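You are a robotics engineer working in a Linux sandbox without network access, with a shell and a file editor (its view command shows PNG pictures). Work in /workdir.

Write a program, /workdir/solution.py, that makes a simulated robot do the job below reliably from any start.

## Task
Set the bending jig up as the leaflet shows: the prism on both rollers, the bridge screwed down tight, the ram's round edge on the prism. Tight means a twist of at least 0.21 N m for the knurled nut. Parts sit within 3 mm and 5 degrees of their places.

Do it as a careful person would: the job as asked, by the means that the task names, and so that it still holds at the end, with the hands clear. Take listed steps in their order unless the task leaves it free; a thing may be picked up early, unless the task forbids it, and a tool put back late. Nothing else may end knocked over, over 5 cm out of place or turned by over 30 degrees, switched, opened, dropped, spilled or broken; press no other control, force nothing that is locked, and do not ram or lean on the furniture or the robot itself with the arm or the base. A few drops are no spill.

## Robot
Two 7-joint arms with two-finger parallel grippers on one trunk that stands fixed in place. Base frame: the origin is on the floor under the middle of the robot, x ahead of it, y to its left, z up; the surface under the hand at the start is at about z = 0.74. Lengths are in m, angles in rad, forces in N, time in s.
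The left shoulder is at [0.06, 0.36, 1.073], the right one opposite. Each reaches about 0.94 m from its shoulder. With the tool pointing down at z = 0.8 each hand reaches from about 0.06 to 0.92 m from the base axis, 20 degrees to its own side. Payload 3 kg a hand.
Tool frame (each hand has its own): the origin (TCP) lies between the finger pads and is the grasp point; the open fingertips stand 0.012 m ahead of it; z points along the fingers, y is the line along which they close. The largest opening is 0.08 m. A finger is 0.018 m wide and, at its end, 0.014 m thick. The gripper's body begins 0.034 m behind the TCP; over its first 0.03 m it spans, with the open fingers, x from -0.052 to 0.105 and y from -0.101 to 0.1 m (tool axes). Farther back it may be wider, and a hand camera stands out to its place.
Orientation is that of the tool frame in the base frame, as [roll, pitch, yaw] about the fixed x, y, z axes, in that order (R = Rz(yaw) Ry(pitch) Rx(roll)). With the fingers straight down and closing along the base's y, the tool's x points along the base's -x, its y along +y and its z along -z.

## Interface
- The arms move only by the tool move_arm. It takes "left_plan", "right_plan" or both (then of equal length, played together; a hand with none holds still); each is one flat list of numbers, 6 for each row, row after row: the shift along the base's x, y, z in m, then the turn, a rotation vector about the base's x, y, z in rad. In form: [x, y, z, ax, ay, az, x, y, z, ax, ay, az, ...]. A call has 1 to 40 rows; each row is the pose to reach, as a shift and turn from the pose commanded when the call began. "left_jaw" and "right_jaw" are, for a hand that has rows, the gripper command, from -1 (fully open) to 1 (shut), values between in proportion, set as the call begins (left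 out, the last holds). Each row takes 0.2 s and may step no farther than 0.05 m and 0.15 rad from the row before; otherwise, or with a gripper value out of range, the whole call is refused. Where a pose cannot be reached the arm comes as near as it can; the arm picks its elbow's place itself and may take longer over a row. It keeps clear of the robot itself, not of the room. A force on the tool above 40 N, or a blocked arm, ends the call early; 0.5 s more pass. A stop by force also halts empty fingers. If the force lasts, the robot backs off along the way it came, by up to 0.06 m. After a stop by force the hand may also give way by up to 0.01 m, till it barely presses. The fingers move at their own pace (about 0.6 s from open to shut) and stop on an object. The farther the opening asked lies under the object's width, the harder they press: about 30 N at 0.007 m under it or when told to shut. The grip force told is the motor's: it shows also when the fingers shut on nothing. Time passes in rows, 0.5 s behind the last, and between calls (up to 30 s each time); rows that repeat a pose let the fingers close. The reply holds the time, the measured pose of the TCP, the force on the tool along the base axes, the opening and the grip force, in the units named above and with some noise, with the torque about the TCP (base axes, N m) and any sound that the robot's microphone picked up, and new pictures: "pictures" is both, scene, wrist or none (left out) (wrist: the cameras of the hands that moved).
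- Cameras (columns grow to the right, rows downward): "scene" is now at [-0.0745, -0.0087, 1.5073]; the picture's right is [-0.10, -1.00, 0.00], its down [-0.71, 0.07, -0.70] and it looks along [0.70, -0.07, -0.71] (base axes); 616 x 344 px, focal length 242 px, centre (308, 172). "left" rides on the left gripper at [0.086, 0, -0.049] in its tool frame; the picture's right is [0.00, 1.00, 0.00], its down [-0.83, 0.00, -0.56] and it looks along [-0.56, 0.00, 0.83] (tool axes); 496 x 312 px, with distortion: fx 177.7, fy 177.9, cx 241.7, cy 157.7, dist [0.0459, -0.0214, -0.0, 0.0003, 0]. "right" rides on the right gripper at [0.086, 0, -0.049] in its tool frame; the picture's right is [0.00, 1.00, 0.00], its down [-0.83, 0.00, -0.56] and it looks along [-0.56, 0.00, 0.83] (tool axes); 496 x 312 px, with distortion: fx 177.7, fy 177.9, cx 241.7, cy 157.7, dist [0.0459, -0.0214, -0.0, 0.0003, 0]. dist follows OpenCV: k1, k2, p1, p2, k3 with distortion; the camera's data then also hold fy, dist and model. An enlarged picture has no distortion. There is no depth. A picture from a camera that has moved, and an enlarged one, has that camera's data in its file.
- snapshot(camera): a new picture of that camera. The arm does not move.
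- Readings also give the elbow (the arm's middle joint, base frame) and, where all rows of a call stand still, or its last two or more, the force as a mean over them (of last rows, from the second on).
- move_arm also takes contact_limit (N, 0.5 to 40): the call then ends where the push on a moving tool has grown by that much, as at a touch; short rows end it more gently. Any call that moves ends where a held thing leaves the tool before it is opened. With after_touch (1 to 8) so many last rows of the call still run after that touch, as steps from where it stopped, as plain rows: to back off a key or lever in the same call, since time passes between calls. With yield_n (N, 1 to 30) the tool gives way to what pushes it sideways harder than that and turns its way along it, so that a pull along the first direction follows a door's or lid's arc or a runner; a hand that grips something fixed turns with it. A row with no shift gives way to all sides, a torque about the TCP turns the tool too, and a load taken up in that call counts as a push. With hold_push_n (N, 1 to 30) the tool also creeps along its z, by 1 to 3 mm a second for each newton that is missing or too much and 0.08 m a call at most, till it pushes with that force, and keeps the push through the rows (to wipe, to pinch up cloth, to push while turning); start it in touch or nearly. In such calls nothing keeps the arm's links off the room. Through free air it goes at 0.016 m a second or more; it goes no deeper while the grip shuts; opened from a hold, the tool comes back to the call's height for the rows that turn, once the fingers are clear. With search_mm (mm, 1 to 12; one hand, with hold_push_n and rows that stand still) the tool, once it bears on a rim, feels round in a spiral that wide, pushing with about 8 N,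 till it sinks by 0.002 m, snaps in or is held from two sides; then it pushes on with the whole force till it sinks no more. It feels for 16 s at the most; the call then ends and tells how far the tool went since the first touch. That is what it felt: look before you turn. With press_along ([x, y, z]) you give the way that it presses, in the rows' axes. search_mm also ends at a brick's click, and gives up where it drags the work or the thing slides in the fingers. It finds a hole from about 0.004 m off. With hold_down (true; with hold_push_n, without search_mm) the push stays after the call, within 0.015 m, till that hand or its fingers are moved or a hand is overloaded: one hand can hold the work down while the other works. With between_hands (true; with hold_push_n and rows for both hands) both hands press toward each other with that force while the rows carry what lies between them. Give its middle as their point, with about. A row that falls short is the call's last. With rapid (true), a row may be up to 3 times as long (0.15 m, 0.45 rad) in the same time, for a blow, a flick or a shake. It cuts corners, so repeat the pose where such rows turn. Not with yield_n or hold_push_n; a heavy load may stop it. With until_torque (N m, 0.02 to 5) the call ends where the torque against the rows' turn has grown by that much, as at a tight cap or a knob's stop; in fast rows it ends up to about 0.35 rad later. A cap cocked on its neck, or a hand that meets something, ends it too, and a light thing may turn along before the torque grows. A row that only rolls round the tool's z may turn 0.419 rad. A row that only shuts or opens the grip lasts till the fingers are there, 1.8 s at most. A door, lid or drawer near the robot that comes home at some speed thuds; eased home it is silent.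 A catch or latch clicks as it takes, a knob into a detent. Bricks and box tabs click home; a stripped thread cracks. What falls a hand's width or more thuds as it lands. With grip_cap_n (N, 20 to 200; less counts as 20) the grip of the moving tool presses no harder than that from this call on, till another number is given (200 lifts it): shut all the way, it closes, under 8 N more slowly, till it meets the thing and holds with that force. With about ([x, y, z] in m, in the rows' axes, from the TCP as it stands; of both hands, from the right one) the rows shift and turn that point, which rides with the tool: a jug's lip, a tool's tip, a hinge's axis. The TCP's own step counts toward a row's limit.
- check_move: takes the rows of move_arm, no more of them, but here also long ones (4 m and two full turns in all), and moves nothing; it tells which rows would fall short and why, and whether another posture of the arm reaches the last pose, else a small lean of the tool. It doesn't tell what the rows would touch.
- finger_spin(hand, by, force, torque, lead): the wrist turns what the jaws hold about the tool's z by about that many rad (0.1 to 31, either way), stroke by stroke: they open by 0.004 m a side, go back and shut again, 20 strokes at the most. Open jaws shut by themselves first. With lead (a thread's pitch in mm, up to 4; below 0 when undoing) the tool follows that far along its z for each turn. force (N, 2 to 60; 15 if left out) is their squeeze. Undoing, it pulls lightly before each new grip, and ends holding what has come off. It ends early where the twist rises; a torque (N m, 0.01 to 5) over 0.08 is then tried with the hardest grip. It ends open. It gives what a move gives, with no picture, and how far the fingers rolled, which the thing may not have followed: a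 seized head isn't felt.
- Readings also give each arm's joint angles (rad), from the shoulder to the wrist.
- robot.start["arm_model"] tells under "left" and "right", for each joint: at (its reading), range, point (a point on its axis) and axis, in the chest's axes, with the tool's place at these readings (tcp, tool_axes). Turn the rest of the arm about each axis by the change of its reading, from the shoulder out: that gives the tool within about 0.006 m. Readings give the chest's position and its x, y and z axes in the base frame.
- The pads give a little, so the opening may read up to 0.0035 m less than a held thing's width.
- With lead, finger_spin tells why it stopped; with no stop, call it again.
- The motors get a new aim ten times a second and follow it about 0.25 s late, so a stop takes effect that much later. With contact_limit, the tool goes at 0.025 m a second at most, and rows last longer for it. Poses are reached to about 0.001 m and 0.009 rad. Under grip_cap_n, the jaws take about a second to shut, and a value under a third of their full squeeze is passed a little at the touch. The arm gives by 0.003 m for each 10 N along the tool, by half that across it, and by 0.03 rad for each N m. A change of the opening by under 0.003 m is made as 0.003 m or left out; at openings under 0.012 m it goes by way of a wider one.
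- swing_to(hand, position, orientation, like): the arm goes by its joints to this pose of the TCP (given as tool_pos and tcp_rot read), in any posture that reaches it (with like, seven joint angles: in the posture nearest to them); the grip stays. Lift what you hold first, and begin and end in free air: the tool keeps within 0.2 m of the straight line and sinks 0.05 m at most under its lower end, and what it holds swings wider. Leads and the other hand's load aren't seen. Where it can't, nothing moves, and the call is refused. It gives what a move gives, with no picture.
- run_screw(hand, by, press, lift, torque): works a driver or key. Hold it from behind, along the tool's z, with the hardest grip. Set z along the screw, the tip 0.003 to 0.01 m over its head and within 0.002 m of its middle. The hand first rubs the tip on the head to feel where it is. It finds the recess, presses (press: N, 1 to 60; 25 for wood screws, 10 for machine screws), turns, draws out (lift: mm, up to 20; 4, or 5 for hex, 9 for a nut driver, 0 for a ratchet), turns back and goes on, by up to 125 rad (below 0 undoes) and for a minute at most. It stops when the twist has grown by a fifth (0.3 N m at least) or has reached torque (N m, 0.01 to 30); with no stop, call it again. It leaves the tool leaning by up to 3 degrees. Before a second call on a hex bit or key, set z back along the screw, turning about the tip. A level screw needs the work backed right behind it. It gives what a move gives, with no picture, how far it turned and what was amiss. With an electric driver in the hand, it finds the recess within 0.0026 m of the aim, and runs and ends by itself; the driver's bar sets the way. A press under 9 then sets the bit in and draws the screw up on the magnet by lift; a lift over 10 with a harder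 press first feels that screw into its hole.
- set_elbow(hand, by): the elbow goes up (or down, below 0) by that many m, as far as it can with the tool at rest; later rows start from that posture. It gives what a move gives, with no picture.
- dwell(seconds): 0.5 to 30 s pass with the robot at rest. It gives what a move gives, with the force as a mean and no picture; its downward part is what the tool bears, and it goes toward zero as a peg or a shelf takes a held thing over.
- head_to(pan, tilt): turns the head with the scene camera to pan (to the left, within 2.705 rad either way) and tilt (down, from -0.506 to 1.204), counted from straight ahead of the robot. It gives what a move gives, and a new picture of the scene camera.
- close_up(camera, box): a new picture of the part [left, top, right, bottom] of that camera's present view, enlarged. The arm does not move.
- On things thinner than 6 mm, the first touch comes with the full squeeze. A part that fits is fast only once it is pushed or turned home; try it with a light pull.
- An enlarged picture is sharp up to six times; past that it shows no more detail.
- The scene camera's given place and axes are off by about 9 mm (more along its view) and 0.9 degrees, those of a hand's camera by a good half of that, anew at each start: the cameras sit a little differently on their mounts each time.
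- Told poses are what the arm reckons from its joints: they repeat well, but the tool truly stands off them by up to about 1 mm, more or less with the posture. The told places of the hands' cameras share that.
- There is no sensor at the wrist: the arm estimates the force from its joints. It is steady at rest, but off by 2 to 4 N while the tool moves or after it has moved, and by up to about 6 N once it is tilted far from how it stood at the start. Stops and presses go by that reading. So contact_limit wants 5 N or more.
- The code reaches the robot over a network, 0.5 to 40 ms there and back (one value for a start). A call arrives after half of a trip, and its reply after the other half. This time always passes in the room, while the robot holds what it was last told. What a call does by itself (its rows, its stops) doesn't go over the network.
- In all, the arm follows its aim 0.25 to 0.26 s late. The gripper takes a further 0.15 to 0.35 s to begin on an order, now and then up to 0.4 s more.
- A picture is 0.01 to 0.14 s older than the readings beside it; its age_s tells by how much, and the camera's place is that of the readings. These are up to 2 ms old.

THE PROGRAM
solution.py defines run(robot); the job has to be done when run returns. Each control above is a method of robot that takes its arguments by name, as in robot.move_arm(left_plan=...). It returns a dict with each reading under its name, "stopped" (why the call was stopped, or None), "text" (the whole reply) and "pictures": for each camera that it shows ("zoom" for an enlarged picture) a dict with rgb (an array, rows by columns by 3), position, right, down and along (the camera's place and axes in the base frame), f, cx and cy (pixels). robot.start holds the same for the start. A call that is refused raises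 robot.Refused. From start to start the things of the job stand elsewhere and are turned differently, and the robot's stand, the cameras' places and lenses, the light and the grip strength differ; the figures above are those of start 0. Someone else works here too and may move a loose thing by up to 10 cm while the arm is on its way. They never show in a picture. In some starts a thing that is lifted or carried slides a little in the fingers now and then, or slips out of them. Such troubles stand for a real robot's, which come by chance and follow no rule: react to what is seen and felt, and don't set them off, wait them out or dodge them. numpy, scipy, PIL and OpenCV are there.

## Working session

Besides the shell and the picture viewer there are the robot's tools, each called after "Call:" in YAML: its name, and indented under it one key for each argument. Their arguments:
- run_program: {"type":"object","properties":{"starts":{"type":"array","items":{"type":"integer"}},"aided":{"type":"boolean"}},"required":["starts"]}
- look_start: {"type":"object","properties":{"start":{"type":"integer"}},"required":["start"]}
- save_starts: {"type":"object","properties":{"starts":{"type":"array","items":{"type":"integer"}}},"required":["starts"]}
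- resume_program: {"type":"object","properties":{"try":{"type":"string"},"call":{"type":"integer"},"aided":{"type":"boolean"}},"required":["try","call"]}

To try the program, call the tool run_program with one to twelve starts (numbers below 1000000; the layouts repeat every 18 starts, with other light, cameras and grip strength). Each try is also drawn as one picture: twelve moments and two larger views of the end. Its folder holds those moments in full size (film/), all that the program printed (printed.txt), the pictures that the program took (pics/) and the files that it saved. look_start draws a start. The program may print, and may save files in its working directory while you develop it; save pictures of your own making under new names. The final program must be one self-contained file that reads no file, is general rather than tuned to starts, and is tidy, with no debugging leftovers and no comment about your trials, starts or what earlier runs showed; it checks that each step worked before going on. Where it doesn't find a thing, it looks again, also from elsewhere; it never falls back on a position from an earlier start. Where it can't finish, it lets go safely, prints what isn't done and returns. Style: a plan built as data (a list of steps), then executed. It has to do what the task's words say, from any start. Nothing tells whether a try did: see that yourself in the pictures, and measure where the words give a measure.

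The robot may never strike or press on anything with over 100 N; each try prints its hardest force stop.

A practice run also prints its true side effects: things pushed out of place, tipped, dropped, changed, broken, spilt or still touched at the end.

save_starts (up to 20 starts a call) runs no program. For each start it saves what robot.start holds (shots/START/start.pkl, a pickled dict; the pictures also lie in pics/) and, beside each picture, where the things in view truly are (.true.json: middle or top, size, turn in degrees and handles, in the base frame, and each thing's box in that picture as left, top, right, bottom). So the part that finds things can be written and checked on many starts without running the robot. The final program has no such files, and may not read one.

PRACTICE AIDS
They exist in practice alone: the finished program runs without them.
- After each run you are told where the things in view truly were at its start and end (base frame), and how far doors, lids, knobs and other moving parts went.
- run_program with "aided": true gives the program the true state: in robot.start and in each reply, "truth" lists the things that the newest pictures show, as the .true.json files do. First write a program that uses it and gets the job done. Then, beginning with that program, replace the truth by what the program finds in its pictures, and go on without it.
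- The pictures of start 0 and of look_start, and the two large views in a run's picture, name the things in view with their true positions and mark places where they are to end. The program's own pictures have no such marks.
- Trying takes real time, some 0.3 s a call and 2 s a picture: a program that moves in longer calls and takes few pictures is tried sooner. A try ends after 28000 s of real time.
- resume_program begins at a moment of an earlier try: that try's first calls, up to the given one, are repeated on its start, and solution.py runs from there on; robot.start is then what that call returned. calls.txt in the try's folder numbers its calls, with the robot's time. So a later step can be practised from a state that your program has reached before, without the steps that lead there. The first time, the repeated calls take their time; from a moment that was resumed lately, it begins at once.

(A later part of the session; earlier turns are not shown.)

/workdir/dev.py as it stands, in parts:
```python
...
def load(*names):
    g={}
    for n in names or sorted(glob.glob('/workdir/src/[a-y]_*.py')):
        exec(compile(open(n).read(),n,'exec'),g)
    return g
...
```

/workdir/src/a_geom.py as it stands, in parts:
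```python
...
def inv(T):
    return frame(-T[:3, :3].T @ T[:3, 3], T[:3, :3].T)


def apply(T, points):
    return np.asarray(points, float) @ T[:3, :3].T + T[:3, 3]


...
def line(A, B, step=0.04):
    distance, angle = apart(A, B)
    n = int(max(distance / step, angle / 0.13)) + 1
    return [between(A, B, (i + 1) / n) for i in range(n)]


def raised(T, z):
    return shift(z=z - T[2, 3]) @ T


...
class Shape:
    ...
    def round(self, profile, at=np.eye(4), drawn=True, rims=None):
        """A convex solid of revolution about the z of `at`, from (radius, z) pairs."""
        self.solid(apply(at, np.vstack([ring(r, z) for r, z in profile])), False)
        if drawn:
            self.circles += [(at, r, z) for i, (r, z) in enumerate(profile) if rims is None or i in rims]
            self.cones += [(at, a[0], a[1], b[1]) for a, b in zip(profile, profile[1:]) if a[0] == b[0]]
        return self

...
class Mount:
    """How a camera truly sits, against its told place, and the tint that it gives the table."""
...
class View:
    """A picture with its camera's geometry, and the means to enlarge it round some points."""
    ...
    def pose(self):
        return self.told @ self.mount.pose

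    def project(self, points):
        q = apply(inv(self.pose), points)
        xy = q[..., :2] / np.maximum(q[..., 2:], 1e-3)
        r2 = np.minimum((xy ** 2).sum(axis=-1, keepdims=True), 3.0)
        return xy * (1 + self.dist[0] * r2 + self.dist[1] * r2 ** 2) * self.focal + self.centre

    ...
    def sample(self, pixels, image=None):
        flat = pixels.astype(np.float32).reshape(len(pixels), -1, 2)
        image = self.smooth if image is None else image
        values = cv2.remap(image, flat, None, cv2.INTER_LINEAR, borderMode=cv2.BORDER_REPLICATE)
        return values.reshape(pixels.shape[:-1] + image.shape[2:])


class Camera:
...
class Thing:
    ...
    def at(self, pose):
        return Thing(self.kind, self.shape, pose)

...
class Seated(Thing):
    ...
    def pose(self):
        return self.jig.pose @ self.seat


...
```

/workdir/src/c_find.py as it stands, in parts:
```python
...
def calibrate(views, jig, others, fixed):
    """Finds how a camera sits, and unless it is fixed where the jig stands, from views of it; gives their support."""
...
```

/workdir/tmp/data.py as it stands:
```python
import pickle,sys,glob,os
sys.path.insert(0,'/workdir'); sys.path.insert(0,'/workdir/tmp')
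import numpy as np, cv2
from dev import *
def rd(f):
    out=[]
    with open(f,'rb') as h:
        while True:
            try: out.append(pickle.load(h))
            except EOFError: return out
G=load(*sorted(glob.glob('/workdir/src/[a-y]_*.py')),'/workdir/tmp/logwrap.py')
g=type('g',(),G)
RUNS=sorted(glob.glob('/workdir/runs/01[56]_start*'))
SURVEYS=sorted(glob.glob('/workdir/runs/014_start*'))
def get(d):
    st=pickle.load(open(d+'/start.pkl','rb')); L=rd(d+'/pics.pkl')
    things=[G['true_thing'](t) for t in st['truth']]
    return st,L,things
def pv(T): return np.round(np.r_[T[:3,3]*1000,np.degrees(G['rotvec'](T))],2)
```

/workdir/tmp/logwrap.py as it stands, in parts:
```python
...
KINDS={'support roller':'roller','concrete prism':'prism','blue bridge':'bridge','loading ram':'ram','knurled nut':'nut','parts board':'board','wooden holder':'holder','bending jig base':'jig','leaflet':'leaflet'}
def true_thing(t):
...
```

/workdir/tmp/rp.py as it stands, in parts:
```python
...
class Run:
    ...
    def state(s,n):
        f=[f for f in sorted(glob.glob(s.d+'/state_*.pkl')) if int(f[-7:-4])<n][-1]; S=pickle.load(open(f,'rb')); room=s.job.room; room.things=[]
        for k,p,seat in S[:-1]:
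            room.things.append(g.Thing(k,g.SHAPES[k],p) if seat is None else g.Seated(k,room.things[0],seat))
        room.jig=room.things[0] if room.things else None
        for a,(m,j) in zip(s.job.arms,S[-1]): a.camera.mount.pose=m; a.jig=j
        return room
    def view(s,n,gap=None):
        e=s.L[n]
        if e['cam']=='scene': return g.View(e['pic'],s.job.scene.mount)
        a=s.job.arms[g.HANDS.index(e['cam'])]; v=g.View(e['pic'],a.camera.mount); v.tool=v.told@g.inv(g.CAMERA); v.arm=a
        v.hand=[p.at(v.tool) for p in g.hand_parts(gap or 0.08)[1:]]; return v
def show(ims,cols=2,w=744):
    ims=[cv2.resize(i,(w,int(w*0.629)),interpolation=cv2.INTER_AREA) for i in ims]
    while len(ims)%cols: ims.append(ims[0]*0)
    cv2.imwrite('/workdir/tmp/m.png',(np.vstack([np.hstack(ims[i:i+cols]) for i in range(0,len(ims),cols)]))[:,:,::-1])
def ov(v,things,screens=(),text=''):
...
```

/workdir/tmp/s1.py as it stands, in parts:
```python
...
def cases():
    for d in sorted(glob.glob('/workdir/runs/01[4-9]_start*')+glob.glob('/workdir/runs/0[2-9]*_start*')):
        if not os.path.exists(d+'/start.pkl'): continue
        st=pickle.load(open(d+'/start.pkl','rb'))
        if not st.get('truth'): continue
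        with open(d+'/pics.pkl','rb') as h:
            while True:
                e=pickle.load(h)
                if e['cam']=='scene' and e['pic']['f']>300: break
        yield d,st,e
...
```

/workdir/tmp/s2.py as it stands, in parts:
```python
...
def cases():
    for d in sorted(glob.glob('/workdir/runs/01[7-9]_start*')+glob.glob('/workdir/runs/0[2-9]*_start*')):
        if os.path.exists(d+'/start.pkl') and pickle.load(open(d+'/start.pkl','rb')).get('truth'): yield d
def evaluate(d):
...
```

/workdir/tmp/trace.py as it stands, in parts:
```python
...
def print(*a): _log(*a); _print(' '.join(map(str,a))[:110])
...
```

```bash
cd /workdir; sed -n '226,265p' runs/020_start15/trace.txt | cut -c1-220; echo; sed -n '176,232p' runs/020_start16/trace.txt | cut -c1-220; echo; sed -n '70,112p' runs/020_start3/trace.txt | cut -c1-200
```

```text
 370  758 move False {'until_torque': 0.25} rows 37 at [660.2, -11.3, 879.6] yaw 77 lean 0 short 0.7 mm 1.31 F [-1.1 -0.4  0.9] T [ 0.06  0.17 -0.04] q [ 0.93  0.76 -0.47  1.54  0.4   0.94  1.68] 
   [376 t=766] STOP stopped in row 2 (left hand): the torque grew by the amount asked; the commanded pose is n
 376  766 move False {'until_torque': 0.25} rows 37 at [660.6, -10.6, 879.7] yaw 77 lean 0 short 0.3 mm 1.30 F [ 2.8  0.8 -1. ] T [-0.15  0.05 -0.07] q [ 0.93  0.76 -0.47  1.54  0.4   0.94  1.69] 
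 382  772  measure_jig [0.76, 0.81, 0.95, 0.81, 0.48, 0.0, 0.88, 0.98] d [0.7, -0.3, 0.6, -0.0, -0.1, -0.2] err [0.4, -1.4, 0.6] tilt 0 tool [660.1, -11.4, 920.2] yaw 1 lean 0 
 382  772  misfit 0.7 mm 0.6 deg [-0.3  0.4  0.4] sup [0.95, 0.98] 
 382  772 inspect True 
 382  772 ===== stand the ram on the prism
 382  772 choose_grip right [763.1, -396.2, 755.3] yaw 167 lean 1 > [708.4, -14.8, 889.7] yaw -90 lean 85 op 64 {} 
 386  788  measure True [0.88] ram [744.8, -390.7, 749.7] yaw -13 tilt 84 err [0.8, 0.3, -0.3] tilt 84 
 386  788 hover True 
 389  792  measure True [0.77, 0.72] ram [744.9, -390.7, 750.1] yaw -13 tilt 84 err [0.9, 0.3, 0.1] tilt 84 
 393  797  measure_load [0.85] [-60.7, -0.0, 8.2, -132.4, 0.1, -121.8] err [0.3, 0.5, 0.7] tilt 85 
 393  797 take True gap 43.9 
stand the ram on the prism: the ram can't be put down the way it lies in the hand
 393  797 recover > 
 394  800  set_down > 
   [396 t=810] STOP stopped in row 14 (right hand): the force on the tool changed by as much as was asked; the
 396  810   move False {'contact_limit': 8.0} rows 14 at [537.8, -339.8, 755.5] yaw 0 lean 1 short 5.6 mm 0.01 F [-1.4 -0.7 -3.2] T [ 0.08 -0.1  -0.14] q [ 0.3   0.49 -0.2   2.4   0.36  0.29 -0.22] 
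 399  814  set_down done 
 403  822  survey 
      board [759.9, 243.7, 750.0] yaw -76 tilt 0 
      holder [741.1, -300.2, 754.0] yaw 90 tilt 0 
      ram [557.8, -339.7, 749.7] yaw 179 tilt 84 err [-2.2, 0.3, -0.3] tilt 84 
 403  822 recover done 
 403  822 ===== stand the ram on the prism
 403  822 choose_grip right [535.8, -339.3, 755.3] yaw -1 lean 1 > [707.7, -13.1, 889.1] yaw -90 lean 85 op 64 {} 
 406  829  measure True [0.89] ram [559.0, -339.1, 750.5] yaw 160 tilt 84 err [-1.0, 0.9, 0.5] tilt 84 
 406  829 hover True 
 409  834  measure True [0.62, 0.74] ram [559.4, -339.6, 750.3] yaw -169 tilt 84 err [-0.6, 0.4, 0.3] tilt 84 
 413  839  measure_load [0.82] [-61.3, -0.1, 8.6, 132.2, 0.4, 122.1] err [-0.6, 0.3, 0.9] tilt 84 
 413  839 take True gap 43.9 
 416  845   measure_load [0.82] [-61.2, -0.2, 8.5, 132.1, 0.6, 122.1] err [-0.2, -1.0, 0.3] tilt 0 
 416  845   measure_jig [0.0, 0.85, 0.85, 1.0, 0.0, 0.64, 0.69, 1.0] d [1.2, -0.1, 1.1, -0.0, -0.0, -0.1] err [-0.4, -0.7, 1.1] tilt 0 tool [707.7, -13.7, 941.4] yaw -90 lean 86 
 418  848   measure_load [0.83] [-61.2, -0.2, 8.5, 132.0, 0.6, 122.2] err [-0.4, -0.2, 0.5] tilt 0 
 418  848   measure_jig [0.0, 0.88, 0.91, 1.0, 0.0, 0.64, 0.69, 1.0] d [1.0, -0.0, 1.1, -0.0, -0.0, -0.1] err [-0.3, -0.6, 1.1] tilt 0 tool [707.5, -13.9, 931.6] yaw -90 lean 85 
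 419  851  aim [707.7, -14.3, 890.8] yaw -90 lean 86 
 421  857 insert [707.4, -14.4, 890.6] yaw -90 lean 85 F [ 0.  -1.8 -3.6] 
 426  861  measure_jig [0.8, 0.73, 0.76, 1.0, 0.97, 0.98, 0.95, 0.55] d [1.0, 0.1, 1.7, 0.1, 0.1, -0.2] err [-0.3, -0.7, 1.7] tilt 0 tool [707.4, -14.5, 940.4] yaw -90 lean 85 
 426  861  misfit 1.9 mm 0.8 deg [ 0.5  0.4 -1.8] sup [0.89, 0.9] 
 426  861 inspect True 

 305  547 move False {'until_torque': 0.25} rows 37 at [660.4, 41.5, 879.2] yaw 76 lean 0 short 0.9 mm 1.32 F [-1.9  1.5  1.5] T [-0.2   0.12 -0.3 ] q [ 0.65  0.63 -0.18  1.68  0.15  0.85  1.74] 
   [311 t=556] STOP stopped in row 2 (left hand): the torque grew by the amount asked; the commanded pose is n
 311  556 move False {'until_torque': 0.25} rows 37 at [660.1, 40.6, 878.9] yaw 74 lean 0 short 0.4 mm 1.36 F [ 1.3 -0.5  0.5] T [-0.01  0.01 -0.33] q [ 0.64  0.63 -0.18  1.68  0.14  0.85  1.7 ] 
 317  562  measure_jig [0.77, 0.89, 0.89, 0.96, 0.25, 0.0, 0.98, 0.99] d [-0.0, 0.2, -0.3, -0.1, -0.1, 0.1] err [0.4, 0.6, -0.3] tilt 0 tool [660.6, 40.8, 918.7] yaw 1 lean 0 
 317  562  misfit 0.6 mm 0.8 deg [-0.4  0.3  0.4] sup [0.87, 1.0] 
 317  562 inspect True 
 317  562 ===== stand the ram on the prism
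 317  562 choose_grip right [677.3, -144.7, 755.3] yaw 79 lean 1 > [708.5, 37.2, 888.8] yaw -90 lean 85 op 64 {} 
 321  575  measure True [0.86] ram [683.3, -126.0, 749.9] yaw -103 tilt 84 err [0.3, -0.0, -0.1] tilt 84 
 321  575 hover True 
 324  580  measure True [0.81, 0.87] ram [683.1, -126.2, 750.3] yaw -103 tilt 84 err [0.1, -0.2, 0.3] tilt 84 
 328  585  measure_load [0.88] [-60.8, 0.1, 7.8, 132.4, 0.1, 121.8] err [-0.9, -0.3, 0.7] tilt 84 
 328  585 take True gap 43.7 
 331  593   measure_load [0.78] [-60.7, 0.0, 7.5, 132.3, 0.1, 122.0] err [-0.4, -1.4, 0.3] tilt 0 
 331  593   measure_jig [0.15, 0.28, 0.3, 0.43, 0.25, 0.18, 0.39, 0.4] d [-1.2, 0.1, 0.0, 0.0, -0.0, 0.1] err [-0.6, 1.3, 0.0] tilt 0 tool [706.6, 37.1, 940.8] yaw -90 lean 85 
 333  598   measure_load [0.87] [-60.8, 0.0, 8.1, 132.7, 0.0, 121.5] err [-0.2, -0.9, 0.6] tilt 0 
 333  598   measure_jig [0.0, 0.42, 0.77, 0.58, 1.0, 0.53, 0.83, 0.22] d [-0.0, 0.0, -0.1, 0.0, 0.0, 0.2] err [-0.7, 0.1, -0.1] tilt 0 tool [707.8, 38.3, 930.2] yaw -90 lean 85 
 335  601   measure_load [0.86] [-60.8, -0.0, 8.0, 132.7, 0.1, 121.6] err [-0.1, -1.1, 0.6] tilt 0 
 335  601   measure_jig [0.0, 0.45, 0.91, 0.61, 1.0, 0.71, 0.85, 0.25] d [0.4, 0.0, 0.2, 0.0, 0.0, 0.3] err [-0.7, -0.4, 0.2] tilt 0 tool [706.8, 38.1, 929.2] yaw -90 lean 85 
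 337  604   measure_load [0.85] [-60.8, -0.1, 8.2, -132.8, -0.2, -121.4] err [-1.0, -1.1, 0.2] tilt 0 
 337  604   measure_jig [0.0, 0.82, 0.86, 0.54, 1.0, 0.71, 0.85, 0.24] d [0.8, 0.3, 0.9, -0.0, 0.0, 0.0] err [-0.4, -0.7, 0.9] tilt 0 tool [707.2, 36.1, 929.8] yaw -90 lean 85 
 339  608   measure_load [0.89] [-60.8, -0.2, 8.2, -132.8, -0.2, -121.4] err [-0.8, -1.1, 0.7] tilt 1 
 339  608   measure_jig [0.0, 0.69, 0.49, 0.44, 1.0, 0.67, 0.6, 0.09] d [1.5, 0.3, 0.6, 0.0, 0.0, 0.3] err [-0.4, -1.4, 0.6] tilt 0 tool [708.2, 37.2, 931.4] yaw -89 lean 85 
stand the ram on the prism: the ram doesn't come to rest over its seat
 340  612 recover > 
 341  614  set_down > 
   [342 t=619] STOP stopped in row 26 (right hand): the held thing left the tool; the commanded pose is now th
   [342 t=619] HEARD thud
 342  619   move False {} rows 33 at [484.1, 23.9, 934.7] yaw 45 lean 1 short 130.0 mm 0.00 F [-0.2  1.1 -0.6] T [-0.06 -0.02 -0.04] q [ 0.6   0.26  0.14  2.11 -0.05  0.79 -0.02] 
 346  624  survey 
      board [623.9, 290.1, 750.0] yaw -111 tilt 0 err [-1.1, 0.1, 0.0] tilt 0
      holder [743.5, -250.4, 754.0] yaw 90 tilt 0 
      ram [489.7, 55.0, 749.7] yaw -77 tilt 84 err [-0.3, 1.0, -0.3] tilt 84 
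 346  624 recover done 
 346  624 ===== stand the ram on the prism
 346  624 choose_grip right [494.7, 33.6, 755.3] yaw 103 lean 1 > [707.6, 35.1, 889.7] yaw -90 lean 85 op 64 {} 
 349  632  measure True [0.84] ram [489.2, 54.4, 749.7] yaw -79 tilt 84 err [-0.8, 0.4, -0.3] tilt 84 
 349  632 hover True 
 352  638  measure True [0.82, 0.82] ram [489.3, 54.4, 750.1] yaw -80 tilt 84 err [-0.7, 0.4, 0.1] tilt 84 
 356  643  measure_load [0.94] [-60.7, 0.1, 8.4, 132.9, -0.0, 121.3] err [-1.2, -0.1, 0.6] tilt 84 
 356  643 take True gap 43.7 
 359  652   measure_load [0.76] [-60.6, 0.1, 7.5, 132.3, -0.1, 122.0] err [-0.7, -1.1, 0.8] tilt 0 
 359  652   measure_jig [0.1, 0.38, 0.28, 0.41, 0.0, 0.22, 0.44, 0.39] d [-1.2, -0.2, 0.2, 0.0, -0.0, 0.3] err [-1.0, 1.3, 0.2] tilt 0 tool [707.3, 37.5, 941.1] yaw -90 lean 85 
 361  654   measure_load [0.87] [-60.5, 0.1, 8.3, 133.0, -0.1, 121.2] err [-0.9, -0.4, 0.7] tilt 0 
 361  654   measure_jig [0.0, 0.4, 0.4, 0.44, 0.0, 0.56, 0.61, 0.25] d [-0.5, 0.1, -0.0, -0.0, -0.0, -0.1] err [-0.6, 0.6, -0.0] tilt 0 tool [707.1, 38.6, 930.1] yaw -90 lean 85 
 362  656  aim [707.4, 37.9, 889.0] yaw -90 lean 85 
 364  662 insert [707.6, 37.2, 889.0] yaw -90 lean 85 F [ 1.5 -0.1 -2.5] 
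 369  666  measure_jig [0.72, 0.6, 0.59, 0.5, 0.88, 0.67, 0.69, 0.53] d [-0.1, 0.3, 0.3, -0.0, -0.1, 0.0] err [-0.4, 0.3, 0.3] tilt 0 tool [707.4, 37.3, 939.2] yaw -90 lean 85 
 369  666  misfit 0.4 mm 0.6 deg [-0.1 -0.1 -0.4] sup [0.88, 0.92] 
 369  666 inspect True 
 369  666 ===== take the hands clear
The jig is set up.

  76  143 hover True 
  79  148  measure True [1.0, 0.69] prism [465.7, -213.3, 760.1] yaw 150 tilt 0 err [-1.3, 0.7, 0.1] tilt 0 
  83  152  measure_load [0.99] [30.0, -0.1, 28.0, 180.0, -0.1, -0.1] err [-0.7, 0.0, -0.0] tilt 0 
  83  152 take True gap 39.7 
   [84 t=155] STOP stopped in row 8 (right hand): the held thing left the tool; the commanded pose is now the
   [84 t=155] HEARD thud
  84  155   move False {} rows 26 at [536.2, -160.7, 940.0] yaw 2 lean 0 short 239.2 mm 1.54 F [-1.7  0.6 -0.1] T [ 0.04 -0.39 -0.16] q [-0.09  0.11  0.49  2.32 -0.08  0.73  0.42] 
lay the prism on the rollers: the right arm stopped on its way (stopped in row 8 (right hand): the held thing left the tool; the commanded pose is now the measured one)
  84  155 recover > 
  92  161  survey 
      board [555.2, 246.0, 750.0] yaw -102 tilt 0 err [1.2, 0.0, 0.0] tilt 0
      holder [690.6, -298.2, 754.0] yaw 90 tilt 0 err [-2.4, 1.8, 0.0] tilt 0
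      prism [528.4, -149.9, 760.0] yaw 149 tilt 0 err [-0.6, 1.1, 0.0] tilt 0
      bridge [785.3, -172.0, 749.0] yaw 37 tilt 0 err [-1.7, 1.0, 0.0] tilt 0
      ram [486.9, -65.2, 749.7] yaw -2 tilt 84 err [-1.1, 1.8, -0.3] tilt 84
      nut [591.4, 284.9, 755.3] yaw 0 tilt 0 err [1.4, 0.9, 0.3] tilt 0
      nut [529.6, -0.7, 747.5] yaw 0 tilt 0 err [-0.4, 1.3, 0.5] tilt 0 (cpu 13)
  92  161 recover done (cpu 13)
  92  161 ===== lay the prism on the rollers
  92  161 choose_grip right [555.0, -165.8, 768.0] yaw -31 lean 0 > [656.7, 21.6, 812.5] yaw 90 lean 0 op 60 {} 
  95  179  measure True [1.0] prism [527.9, -150.8, 760.0] yaw 149 tilt 0 err [-1.1, 0.2, 0.0] tilt 0 
  95  179 hover True 
  98  183  measure True [1.0, 0.89] prism [528.1, -150.7, 760.1] yaw 149 tilt 0 err [-0.9, 0.3, 0.1] tilt 0 
lay the prism on the rollers: the prism doesn't show in the right hand
 102  188 recover > 
 104  190  set_down > 
   [106 t=195] STOP stopped in row 10 (right hand): the force on the tool changed by as much as was asked; the
 106  195   move False {'contact_limit': 8.0} rows 14 at [551.5, -239.7, 787.6] yaw 0 lean 0 short 24.6 mm 0.01 F [0.  2.8 1.7] T [-0.32  0.01  0.03] q [-0.22  0.48  0.39  2.34 -0.48  0.4   0.58] 
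 109  200  set_down done 
 115  207  survey 
      board [555.0, 245.9, 750.0] yaw -102 tilt 0 err [1.0, -0.1, 0.0] tilt 0
      holder [690.5, -298.3, 754.0] yaw 90 tilt 0 err [-2.5, 1.7, 0.0] tilt 0
      prism [521.8, -237.6, 760.0] yaw -0 tilt 0 err [-0.2, 2.4, 0.0] tilt 0
      bridge [785.2, -172.3, 749.0] yaw 37 tilt 0 err [-1.8, 0.7, 0.0] tilt 0
      ram [487.5, -65.3, 749.7] yaw -2 tilt 84 err [-0.5, 1.7, -0.3] tilt 84
      nut [591.3, 284.9, 755.3] yaw 0 tilt 0 err [1.3, 0.9, 0.3] tilt 0
      nut [529.4, -0.6, 747.5] yaw 0 tilt 0 err [-0.6, 1.4, 0.5] tilt 0 (cpu 14)
 115  207 recover done (cpu 14)
 115  207 ===== lay the prism on the rollers
 115  207 choose_grip right [490.8, -237.5, 768.0] yaw -0 lean 0 > [656.8, -40.4, 812.5] yaw 90 lean 0 op 60 {} 
 118  225  measure True [0.99] prism [521.3, -239.5, 760.1] yaw 0 tilt 0 err [-0.7, 0.5, 0.1] tilt 0 
 118  225 hover True 
 121  229  measure True [0.95, 0.67] prism [521.7, -239.6, 760.2] yaw 0 tilt 0 err [-0.3, 0.4, 0.2] tilt 0 
```

```bash
cd /workdir/tmp; cat > u1.py <<'E'
from rp import *
R=Run('020_start16'); R.state(331); ims=[]
print([ (n,e['cam'],e['tag']) for n,e in R.L.items() if 328<=n<=340])
for n in (330,331,337,368):
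    n=max(k for k in R.L if k<=n)
    v=R.view(n,0.044); room=R.job.room; room.jig.pose=v.arm.jig
    ims.append(ov(v,[t for t in room.things if t.kind=='jig' or t.seat is not None],room.things,n))
R=Run('020_start3'); R.state(102)
for n in (98,102):
    v=R.view(n,0.04); ims.append(ov(v,v.hand,[],n))
show(ims)
E
python3 u1.py
```

```text
[(328, 'right', 'take'), (330, 'right', 'aim'), (331, 'right', 'aim'), (333, 'right', 'aim'), (335, 'right', 'aim'), (337, 'right', 'aim'), (339, 'right', 'aim')]
```

View /workdir/tmp/m.png

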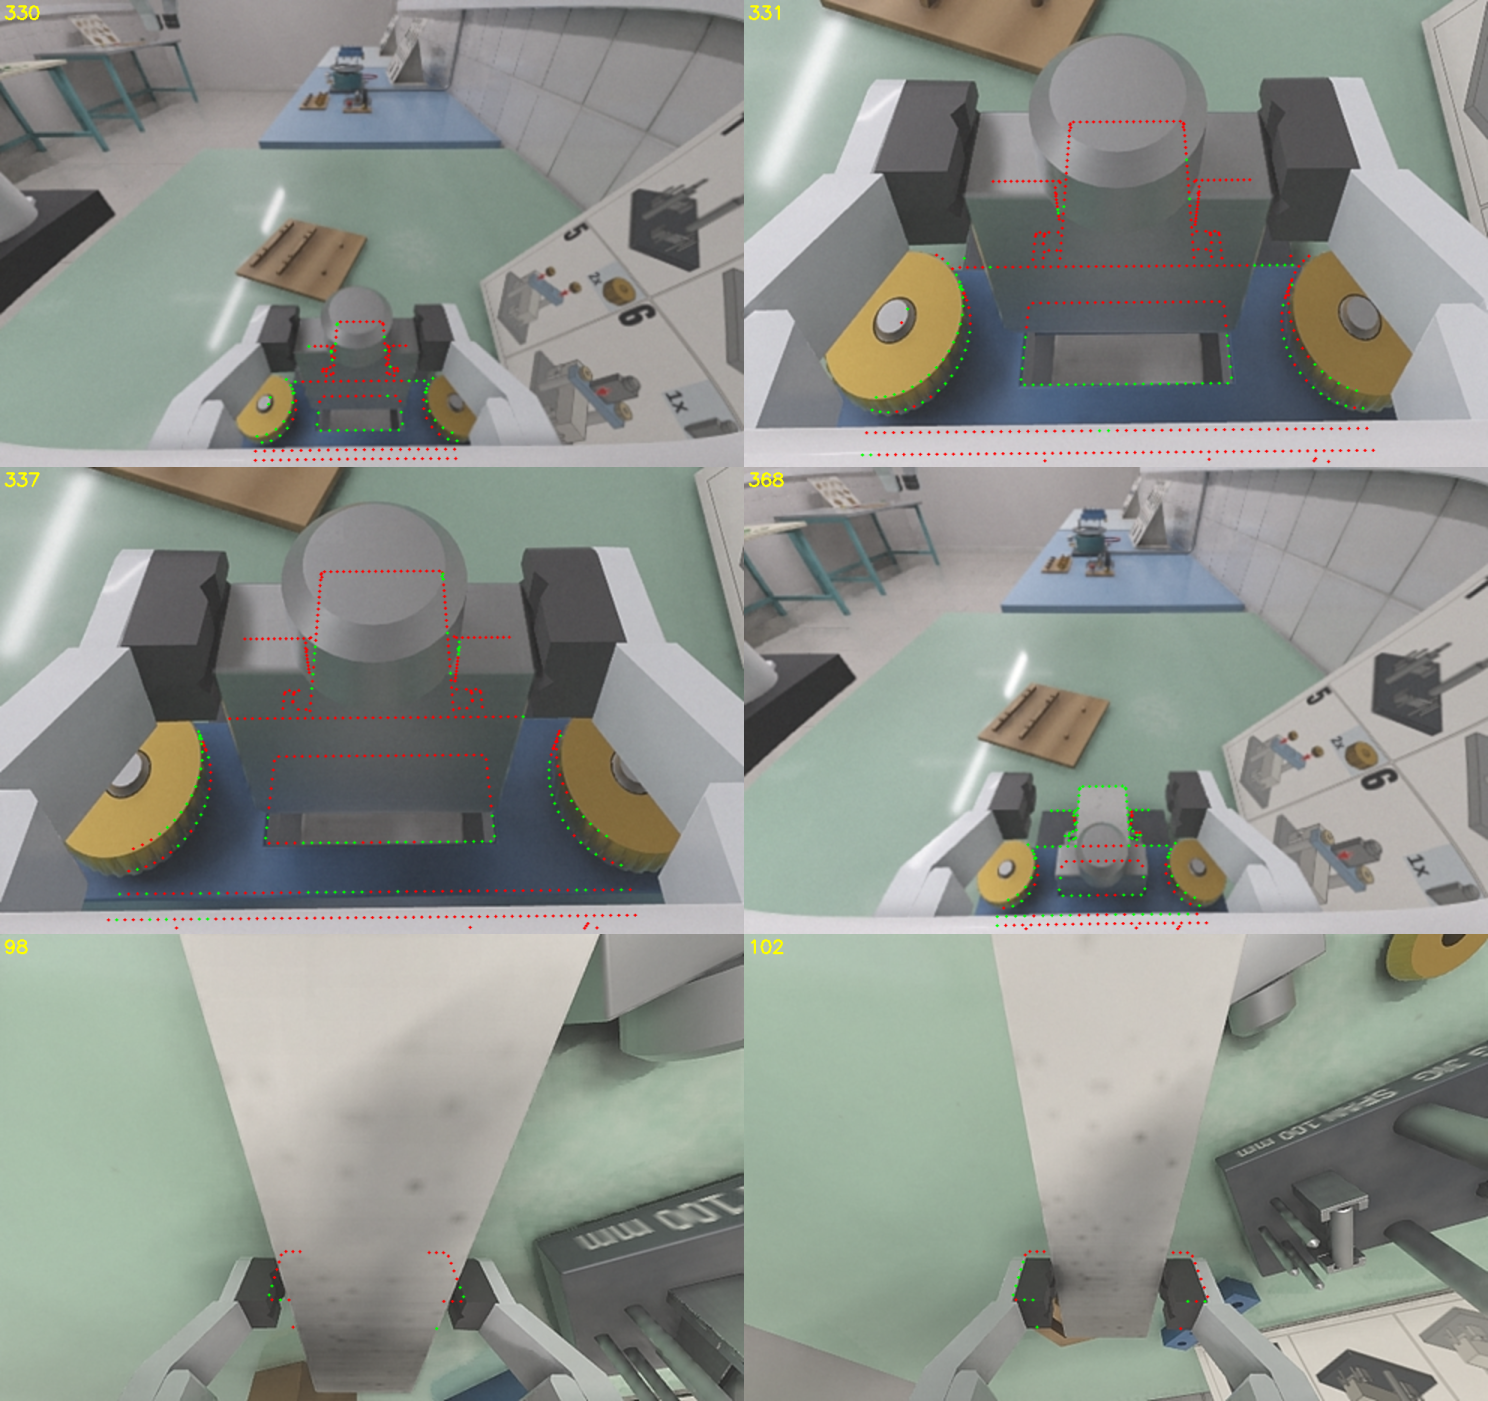

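```bash
cd /workdir/tmp; cat > u2.py <<'E'
# mounts from the jig alone (jig fixed at truth), saved with the calibration views
from s2 import *
def one(d):
    st=pickle.load(open(d+'/start.pkl','rb')); L=[]
    with open(d+'/pics.pkl','rb') as h:
        while True:
            try: e=pickle.load(h)
            except EOFError: break
            L.append(e)
            if e['n']>24: break
    tr=[g.true_thing(t) for t in st['truth']]; R=type('R',(),dict(start=st)); out=[]
    for e in L:
        for t in e['truth'] or []:
            if g.KINDS[t['name']]=='jig' and e['n']<20: true=g.true_thing(t)
    try: true.pose=g.raised(true.pose,g.LEVEL)
    except Exception: return []
    for hand in g.HANDS:
        cam=g.Camera(R,hand); views=[]; pics=[e['pic'] for e in L if e['cam']==hand and e['n']<19][:3]
        if len(pics)<2: continue
        for p in pics:
            v=g.View(p,cam.mount); v.tool=v.told@g.inv(g.CAMERA); v.hand=[]; views.append(v)
        res=[]
        for fixed in (True,False):
            cam.mount.pose=np.eye(4); jig=true.at(true.pose)
            s=g.calibrate(views,jig,[t for t in tr if t.kind=='leaflet'],fixed); res.append((np.mean(s),cam.mount.pose.copy(),jig.place-true.place))
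        out.append(dict(d=d,hand=hand,res=res,pics=pics,table=cam.mount.table,true=true.pose,start_pic=st['pictures'][hand],leaflet=[t.pose for t in tr if t.kind=='leaflet']))
    return out
if __name__=='__main__':
    from multiprocessing import Pool
    with Pool(2) as p: res=[o for r in p.map(one,list(cases())) for o in r]
    pickle.dump(res,open('cal.pkl','wb'))
    for o in res: print(o['d'][-12:],o['hand'][0],*['%.2f %s'%(r[0],pv(r[1]).round(1).tolist()) for r in o['res']],(o['res'][1][2]*1000).round(1)[:2])
E
OMP_NUM_THREADS=1 python3 u2.py
```

```text
multiprocessing.pool.RemoteTraceback: 
"""
Traceback (most recent call last):
  File "/workdir/tmp/u2.py", line 5, in one
    with open(d+'/pics.pkl','rb') as h:
         ~~~~^^^^^^^^^^^^^^^^^^^^
FileNotFoundError: [Errno 2] No such file or directory: '/workdir/runs/020_start8/pics.pkl'
"""

The above exception was the direct cause of the following exception:

Traceback (most recent call last):
  File "/workdir/tmp/u2.py", line 30, in <module>
    with Pool(2) as p: res=[o for r in p.map(one,list(cases())) for o in r]
                                       ~~~~~^^^^^^^^^^^^^^^^^^^
FileNotFoundError: [Errno 2] No such file or directory: '/workdir/runs/020_start8/pics.pkl'
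```

```bash
cd /workdir/tmp; sed -i "s#if os.path.exists(d+'/start.pkl') and pickle#if os.path.exists(d+'/pics.pkl') and os.path.exists(d+'/start.pkl') and pickle#" s2.py; sed -i "s#if not os.path.exists(d+'/start.pkl'): continue#if not os.path.exists(d+'/start.pkl') or not os.path.exists(d+'/pics.pkl'): continue#" s1.py; OMP_NUM_THREADS=1 python3 u2.py
```

```text
s/017_start1 l 0.78 [0.8, 7.6, -2.3, -0.1, 0.1, -0.3] 0.78 [0.4, 8.1, -2.7, -0.0, -0.0, -0.1] [-0.5 -0.9]
s/017_start1 r 0.81 [0.9, -0.3, 0.0, 0.3, 0.2, 0.0] 0.81 [1.0, -0.3, 0.0, 0.3, 0.2, 0.1] [ 0. -0.]
s/017_start9 l 0.79 [1.0, 0.4, 1.0, 0.3, -0.1, -0.0] 0.79 [0.9, -0.2, 1.1, 0.2, -0.1, -0.1] [-0.8  0.1]
s/017_start9 r 0.73 [0.4, 1.0, -1.2, 0.3, -0.0, -0.2] 0.72 [0.5, 1.0, -1.3, 0.3, -0.1, -0.1] [ 0.1 -0.2]
s/018_start0 l 0.82 [-1.5, -3.7, 2.0, 0.7, -0.2, 0.0] 0.82 [-2.0, -3.4, 2.1, 0.7, -0.2, -0.0] [ 0.2 -0.9]
s/018_start0 r 0.81 [3.2, 6.2, 0.2, -0.3, -0.1, 0.3] 0.81 [2.1, 6.1, -0.1, -0.3, 0.0, -0.0] [-0.  -0.5]
s/018_start2 l 0.77 [-1.7, 0.1, -8.3, 0.5, 0.1, -0.3] 0.77 [-1.1, 0.1, -8.3, 0.5, -0.1, -0.0] [-0.  -0.1]
s/018_start2 r 0.74 [-3.7, 1.2, -4.8, 0.1, -0.2, 0.4] 0.78 [-4.6, 2.5, -4.6, 0.3, -0.1, 0.3] [1.4 0.2]
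s/018_start6 l 0.76 [-1.9, -1.4, -4.5, -0.1, -0.3, -0.2] 0.78 [-3.2, -0.9, -4.3, -0.0, -0.3, -0.2] [-0.7 -1.4]
s/018_start6 r 0.81 [-1.3, -1.0, 6.9, -0.0, -0.1, 0.4] 0.81 [-1.5, -0.2, 7.4, 0.1, 0.0, 0.2] [0.5 0.8]
s/018_start7 l 0.76 [-4.3, -0.2, -13.5, 0.1, -0.3, 0.1] 0.78 [-4.0, 0.4, -13.5, 0.2, -0.3, 0.0] [1.  0.3]
s/018_start7 r 0.78 [0.1, 4.1, 0.3, 0.2, 0.2, -0.1] 0.79 [0.0, 4.2, 0.2, 0.3, 0.1, 0.1] [-0.1 -0.5]
/019_start11 l 0.75 [-1.4, -0.6, -6.5, 0.1, -0.2, -0.1] 0.76 [-1.9, -0.4, -6.6, 0.2, -0.3, -0.1] [-0.1 -1.3]
/019_start11 r 0.80 [-6.1, -4.0, -1.1, 0.7, 0.2, -0.2] 0.81 [-4.8, -3.6, -0.8, 0.7, 0.0, 0.2] [0.3 0.9]
/019_start12 l 0.75 [2.4, 3.5, 3.1, 0.2, 0.1, 0.4] 0.78 [2.8, 3.4, 3.0, 0.2, 0.2, 0.1] [-0.2  1.2]
/019_start12 r 0.81 [-3.0, 4.2, -5.6, 0.1, -0.2, 0.2] 0.81 [-3.2, 4.1, -5.6, 0.1, -0.1, 0.1] [-0.1 -0. ]
/019_start13 l 0.76 [0.4, 3.5, -6.9, 0.2, 0.1, -0.0] 0.78 [1.2, 4.4, -7.3, 0.4, 0.2, 0.0] [0.7 1. ]
/019_start13 r 0.77 [-1.6, 2.9, 12.3, -0.0, 0.5, 0.0] 0.80 [0.1, 2.6, 12.2, 0.0, 0.4, 0.2] [-1.1  1.1]
/019_start14 l 0.80 [1.4, 4.2, -7.1, 0.1, -0.2, 0.3] 0.80 [0.3, 4.1, -7.1, 0.1, -0.1, 0.0] [-0.6 -0.1]
/019_start14 r 0.77 [2.3, 2.4, 4.7, 0.4, 0.1, -0.5] 0.78 [2.6, 2.8, 4.7, 0.4, -0.1, -0.2] [ 0.6 -0.1]
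/019_start15 l 0.71 [2.4, 3.5, -1.8, 0.0, 0.1, 0.2] 0.74 [1.8, 4.1, -0.8, 0.0, 0.1, 0.1] [ 0.6 -1. ]
/019_start15 r 0.77 [0.1, 0.5, 2.0, -0.0, -0.2, -0.1] 0.76 [0.3, 0.8, 2.1, 0.0, -0.2, -0.1] [0.  0.4]
s/019_start4 l 0.79 [4.3, 0.6, 3.6, 0.2, -0.2, 0.3] 0.80 [3.5, 0.1, 3.3, 0.2, -0.1, -0.1] [-0.8  0.4]
s/019_start4 r 0.77 [-0.2, 2.6, 7.5, -0.1, -0.1, 0.0] 0.79 [-1.0, 2.1, 7.1, -0.1, -0.1, 0.0] [-0.6 -1.1]
s/019_start5 l 0.63 [0.6, -0.5, -9.9, 0.5, 0.0, 1.2] 0.76 [-2.8, 1.6, -9.9, 0.6, 0.2, 0.6] [ 0.3 -3. ]
s/019_start5 r 0.78 [-3.2, 0.7, 9.1, 0.3, -0.2, -0.1] 0.78 [-3.6, 0.7, 8.8, 0.3, -0.2, 0.0] [-0.6 -0.7]
s/019_start6 l 0.75 [-1.9, -1.3, -4.6, -0.1, -0.3, -0.3] 0.76 [-3.0, -0.8, -4.3, -0.0, -0.3, -0.2] [-0.8 -1.4]
s/019_start6 r 0.81 [-1.2, -1.0, 7.1, 0.0, -0.1, 0.4] 0.81 [-1.3, -0.1, 7.5, 0.1, 0.0, 0.2] [0.6 1. ]
/020_start10 l 0.68 [0.6, 1.5, 3.0, 0.2, -0.2, -0.1] 0.76 [-0.4, 1.2, 1.9, 0.4, -0.1, -0.1] [-1.8 -0.4]
/020_start10 r 0.81 [-1.4, 1.4, -6.9, 0.4, 0.0, 0.3] 0.81 [-1.7, 1.5, -6.9, 0.4, 0.1, 0.2] [ 0.2 -0.1]
/020_start12 l 0.76 [2.4, 3.3, 2.9, 0.2, 0.1, 0.3] 0.79 [2.9, 3.2, 2.8, 0.2, 0.2, 0.0] [-0.2  1.3]
/020_start12 r 0.82 [-2.6, 4.3, -5.6, 0.2, -0.2, 0.2] 0.82 [-2.8, 4.2, -5.6, 0.2, -0.1, 0.1] [-0.1 -0. ]
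/020_start15 l 0.72 [2.2, 3.5, -1.8, 0.0, 0.1, 0.3] 0.73 [1.7, 4.2, -0.9, 0.0, 0.1, 0.1] [ 0.5 -1.1]
/020_start15 r 0.75 [0.1, 0.5, 2.1, 0.0, -0.1, -0.1] 0.76 [0.5, 0.8, 2.1, 0.0, -0.1, -0.1] [-0.2  0.5]
/020_start16 l 0.81 [2.3, 0.7, -0.8, 0.3, -0.2, 0.2] 0.81 [1.7, 0.9, -0.8, 0.3, -0.0, -0.0] [0.2 0.3]
/020_start16 r 0.78 [1.6, 6.4, -6.4, -0.2, 0.5, 0.2] 0.79 [1.8, 6.1, -6.4, -0.2, 0.5, 0.2] [-0.7  0.2]
/020_start17 l 0.79 [-2.4, 2.4, -0.5, 0.4, -0.3, -0.2] 0.81 [-1.7, 3.0, -0.8, 0.5, -0.3, -0.1] [0.5 0.6]
/020_start17 r 0.74 [4.7, 2.8, -5.3, 0.2, 0.4, -0.0] 0.75 [5.1, 2.9, -5.2, 0.2, 0.4, -0.0] [-0.2  0.4]
/020_start19 l 0.80 [1.7, 4.1, 2.7, 0.0, -0.4, 0.1] 0.79 [0.7, 3.9, 2.7, 0.0, -0.3, -0.2] [-0.5 -0.7]
/020_start19 r 0.79 [2.9, 0.5, 0.2, 0.2, 0.4, -0.2] 0.81 [3.0, 1.0, -0.1, 0.3, 0.3, -0.0] [ 0.9 -0.4]
/020_start20 l 0.77 [3.7, 5.5, -10.4, 0.1, 0.5, 0.0] 0.78 [3.7, 6.2, -9.5, 0.1, 0.4, 0.1] [ 0.7 -1.2]
/020_start20 r 0.63 [-4.4, 1.8, 2.4, -0.1, -0.0, -0.3] 0.72 [-1.2, 3.0, 2.1, 0.2, -0.2, -0.1] [-1.8  2.5]
/020_start25 l 0.75 [0.6, 4.8, 3.7, 0.2, -0.1, -0.5] 0.75 [1.2, 4.7, 3.7, 0.2, -0.2, -0.3] [-0.   0.1]
/020_start25 r 0.83 [-3.8, 5.4, 4.7, -0.0, 0.0, -0.3] 0.82 [-3.0, 5.6, 4.7, -0.0, -0.2, -0.0] [ 0.4 -0. ]
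/020_start27 l 0.76 [2.2, -0.4, -8.9, 0.6, 0.1, -0.1] 0.77 [2.1, -0.2, -8.9, 0.6, 0.1, -0.1] [ 0.4 -0.4]
/020_start27 r 0.77 [3.4, 0.6, -7.0, 0.4, 0.4, 0.6] 0.77 [2.8, 0.6, -7.0, 0.4, 0.6, 0.3] [-0.1  0.2]
s/020_start3 l 0.74 [-0.4, 3.5, 6.3, 0.4, 0.0, -0.4] 0.77 [0.6, 4.4, 6.4, 0.5, -0.2, -0.2] [ 1.1 -0. ]
s/020_start3 r 0.81 [-4.2, 2.0, 6.1, 0.2, -0.6, -0.1] 0.83 [-3.4, 1.6, 5.9, 0.3, -0.6, -0.2] [-1.2  0.6]
s/020_start5 l 0.65 [0.7, -0.4, -10.4, 0.5, 0.0, 1.2] 0.77 [-2.8, 1.7, -10.2, 0.6, 0.3, 0.6] [ 0.3 -3.1]
s/020_start5 r 0.79 [-3.4, 1.4, 8.6, 0.4, -0.2, -0.1] 0.80 [-3.4, 0.9, 8.7, 0.4, -0.2, -0.0] [-0.7 -0.5]
```

```bash
cd /workdir/tmp; cat > u3.py <<'E'
from rp import *
C=pickle.load(open('cal.pkl','rb'))
ys=np.arange(0.034,0.072,0.00005); zs=np.arange(0.016,-0.034,-0.00005)
def warp(v,tool,k):
    Yy,Zz=np.meshgrid(k*ys,zs); P=np.dstack([np.full_like(Yy,0.0088),Yy,Zz]); return v.sample(v.project(g.apply(tool,P)),v.rgb.astype(np.float32))
acc=[]
for o in C:
    if o['res'][0][0]<0.74: continue
    m=g.Mount(); m.pose=o['res'][1][1]
    for p in o['pics']:
        v=g.View(p,m); tool=v.told@g.inv(g.CAMERA)
        acc.append((warp(v,tool,1)+warp(v,tool,-1))/2)
def grid(im):
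    im=np.ascontiguousarray(np.clip(255*(im/255)**0.6,0,255).astype(np.uint8))
    for y in np.arange(35,72,5):
        i=int(round((y/1000-ys[0])/0.00005)); cv2.line(im,(i,0),(i,im.shape[0]),(255,0,0),1); cv2.putText(im,str(y-40),(i+2,14),0,0.5,(255,0,0))
    for z in np.arange(15,-34,-5):
        j=int(round((zs[0]-z/1000)/0.00005)); cv2.line(im,(0,j),(im.shape[1],j),(255,0,0),1); cv2.putText(im,str(z),(2,j-2),0,0.5,(255,0,0))
    return im
R=Run('020_start16'); R.state(331); v=R.view(337,0.044); v.mount.pose=[o for o in C if o['d'].endswith('020_start16') and o['hand']=='right'][0]['res'][1][1]
ys=ys-0.04+0.0437/2; one=warp(v,v.tool,-1); ys=ys+0.04-0.0437/2
cv2.imwrite('m.png',np.hstack([grid(np.median(acc,axis=0)),grid(one)])[:,:,::-1])
E
python3 u3.py
```

```text
(no output)
```

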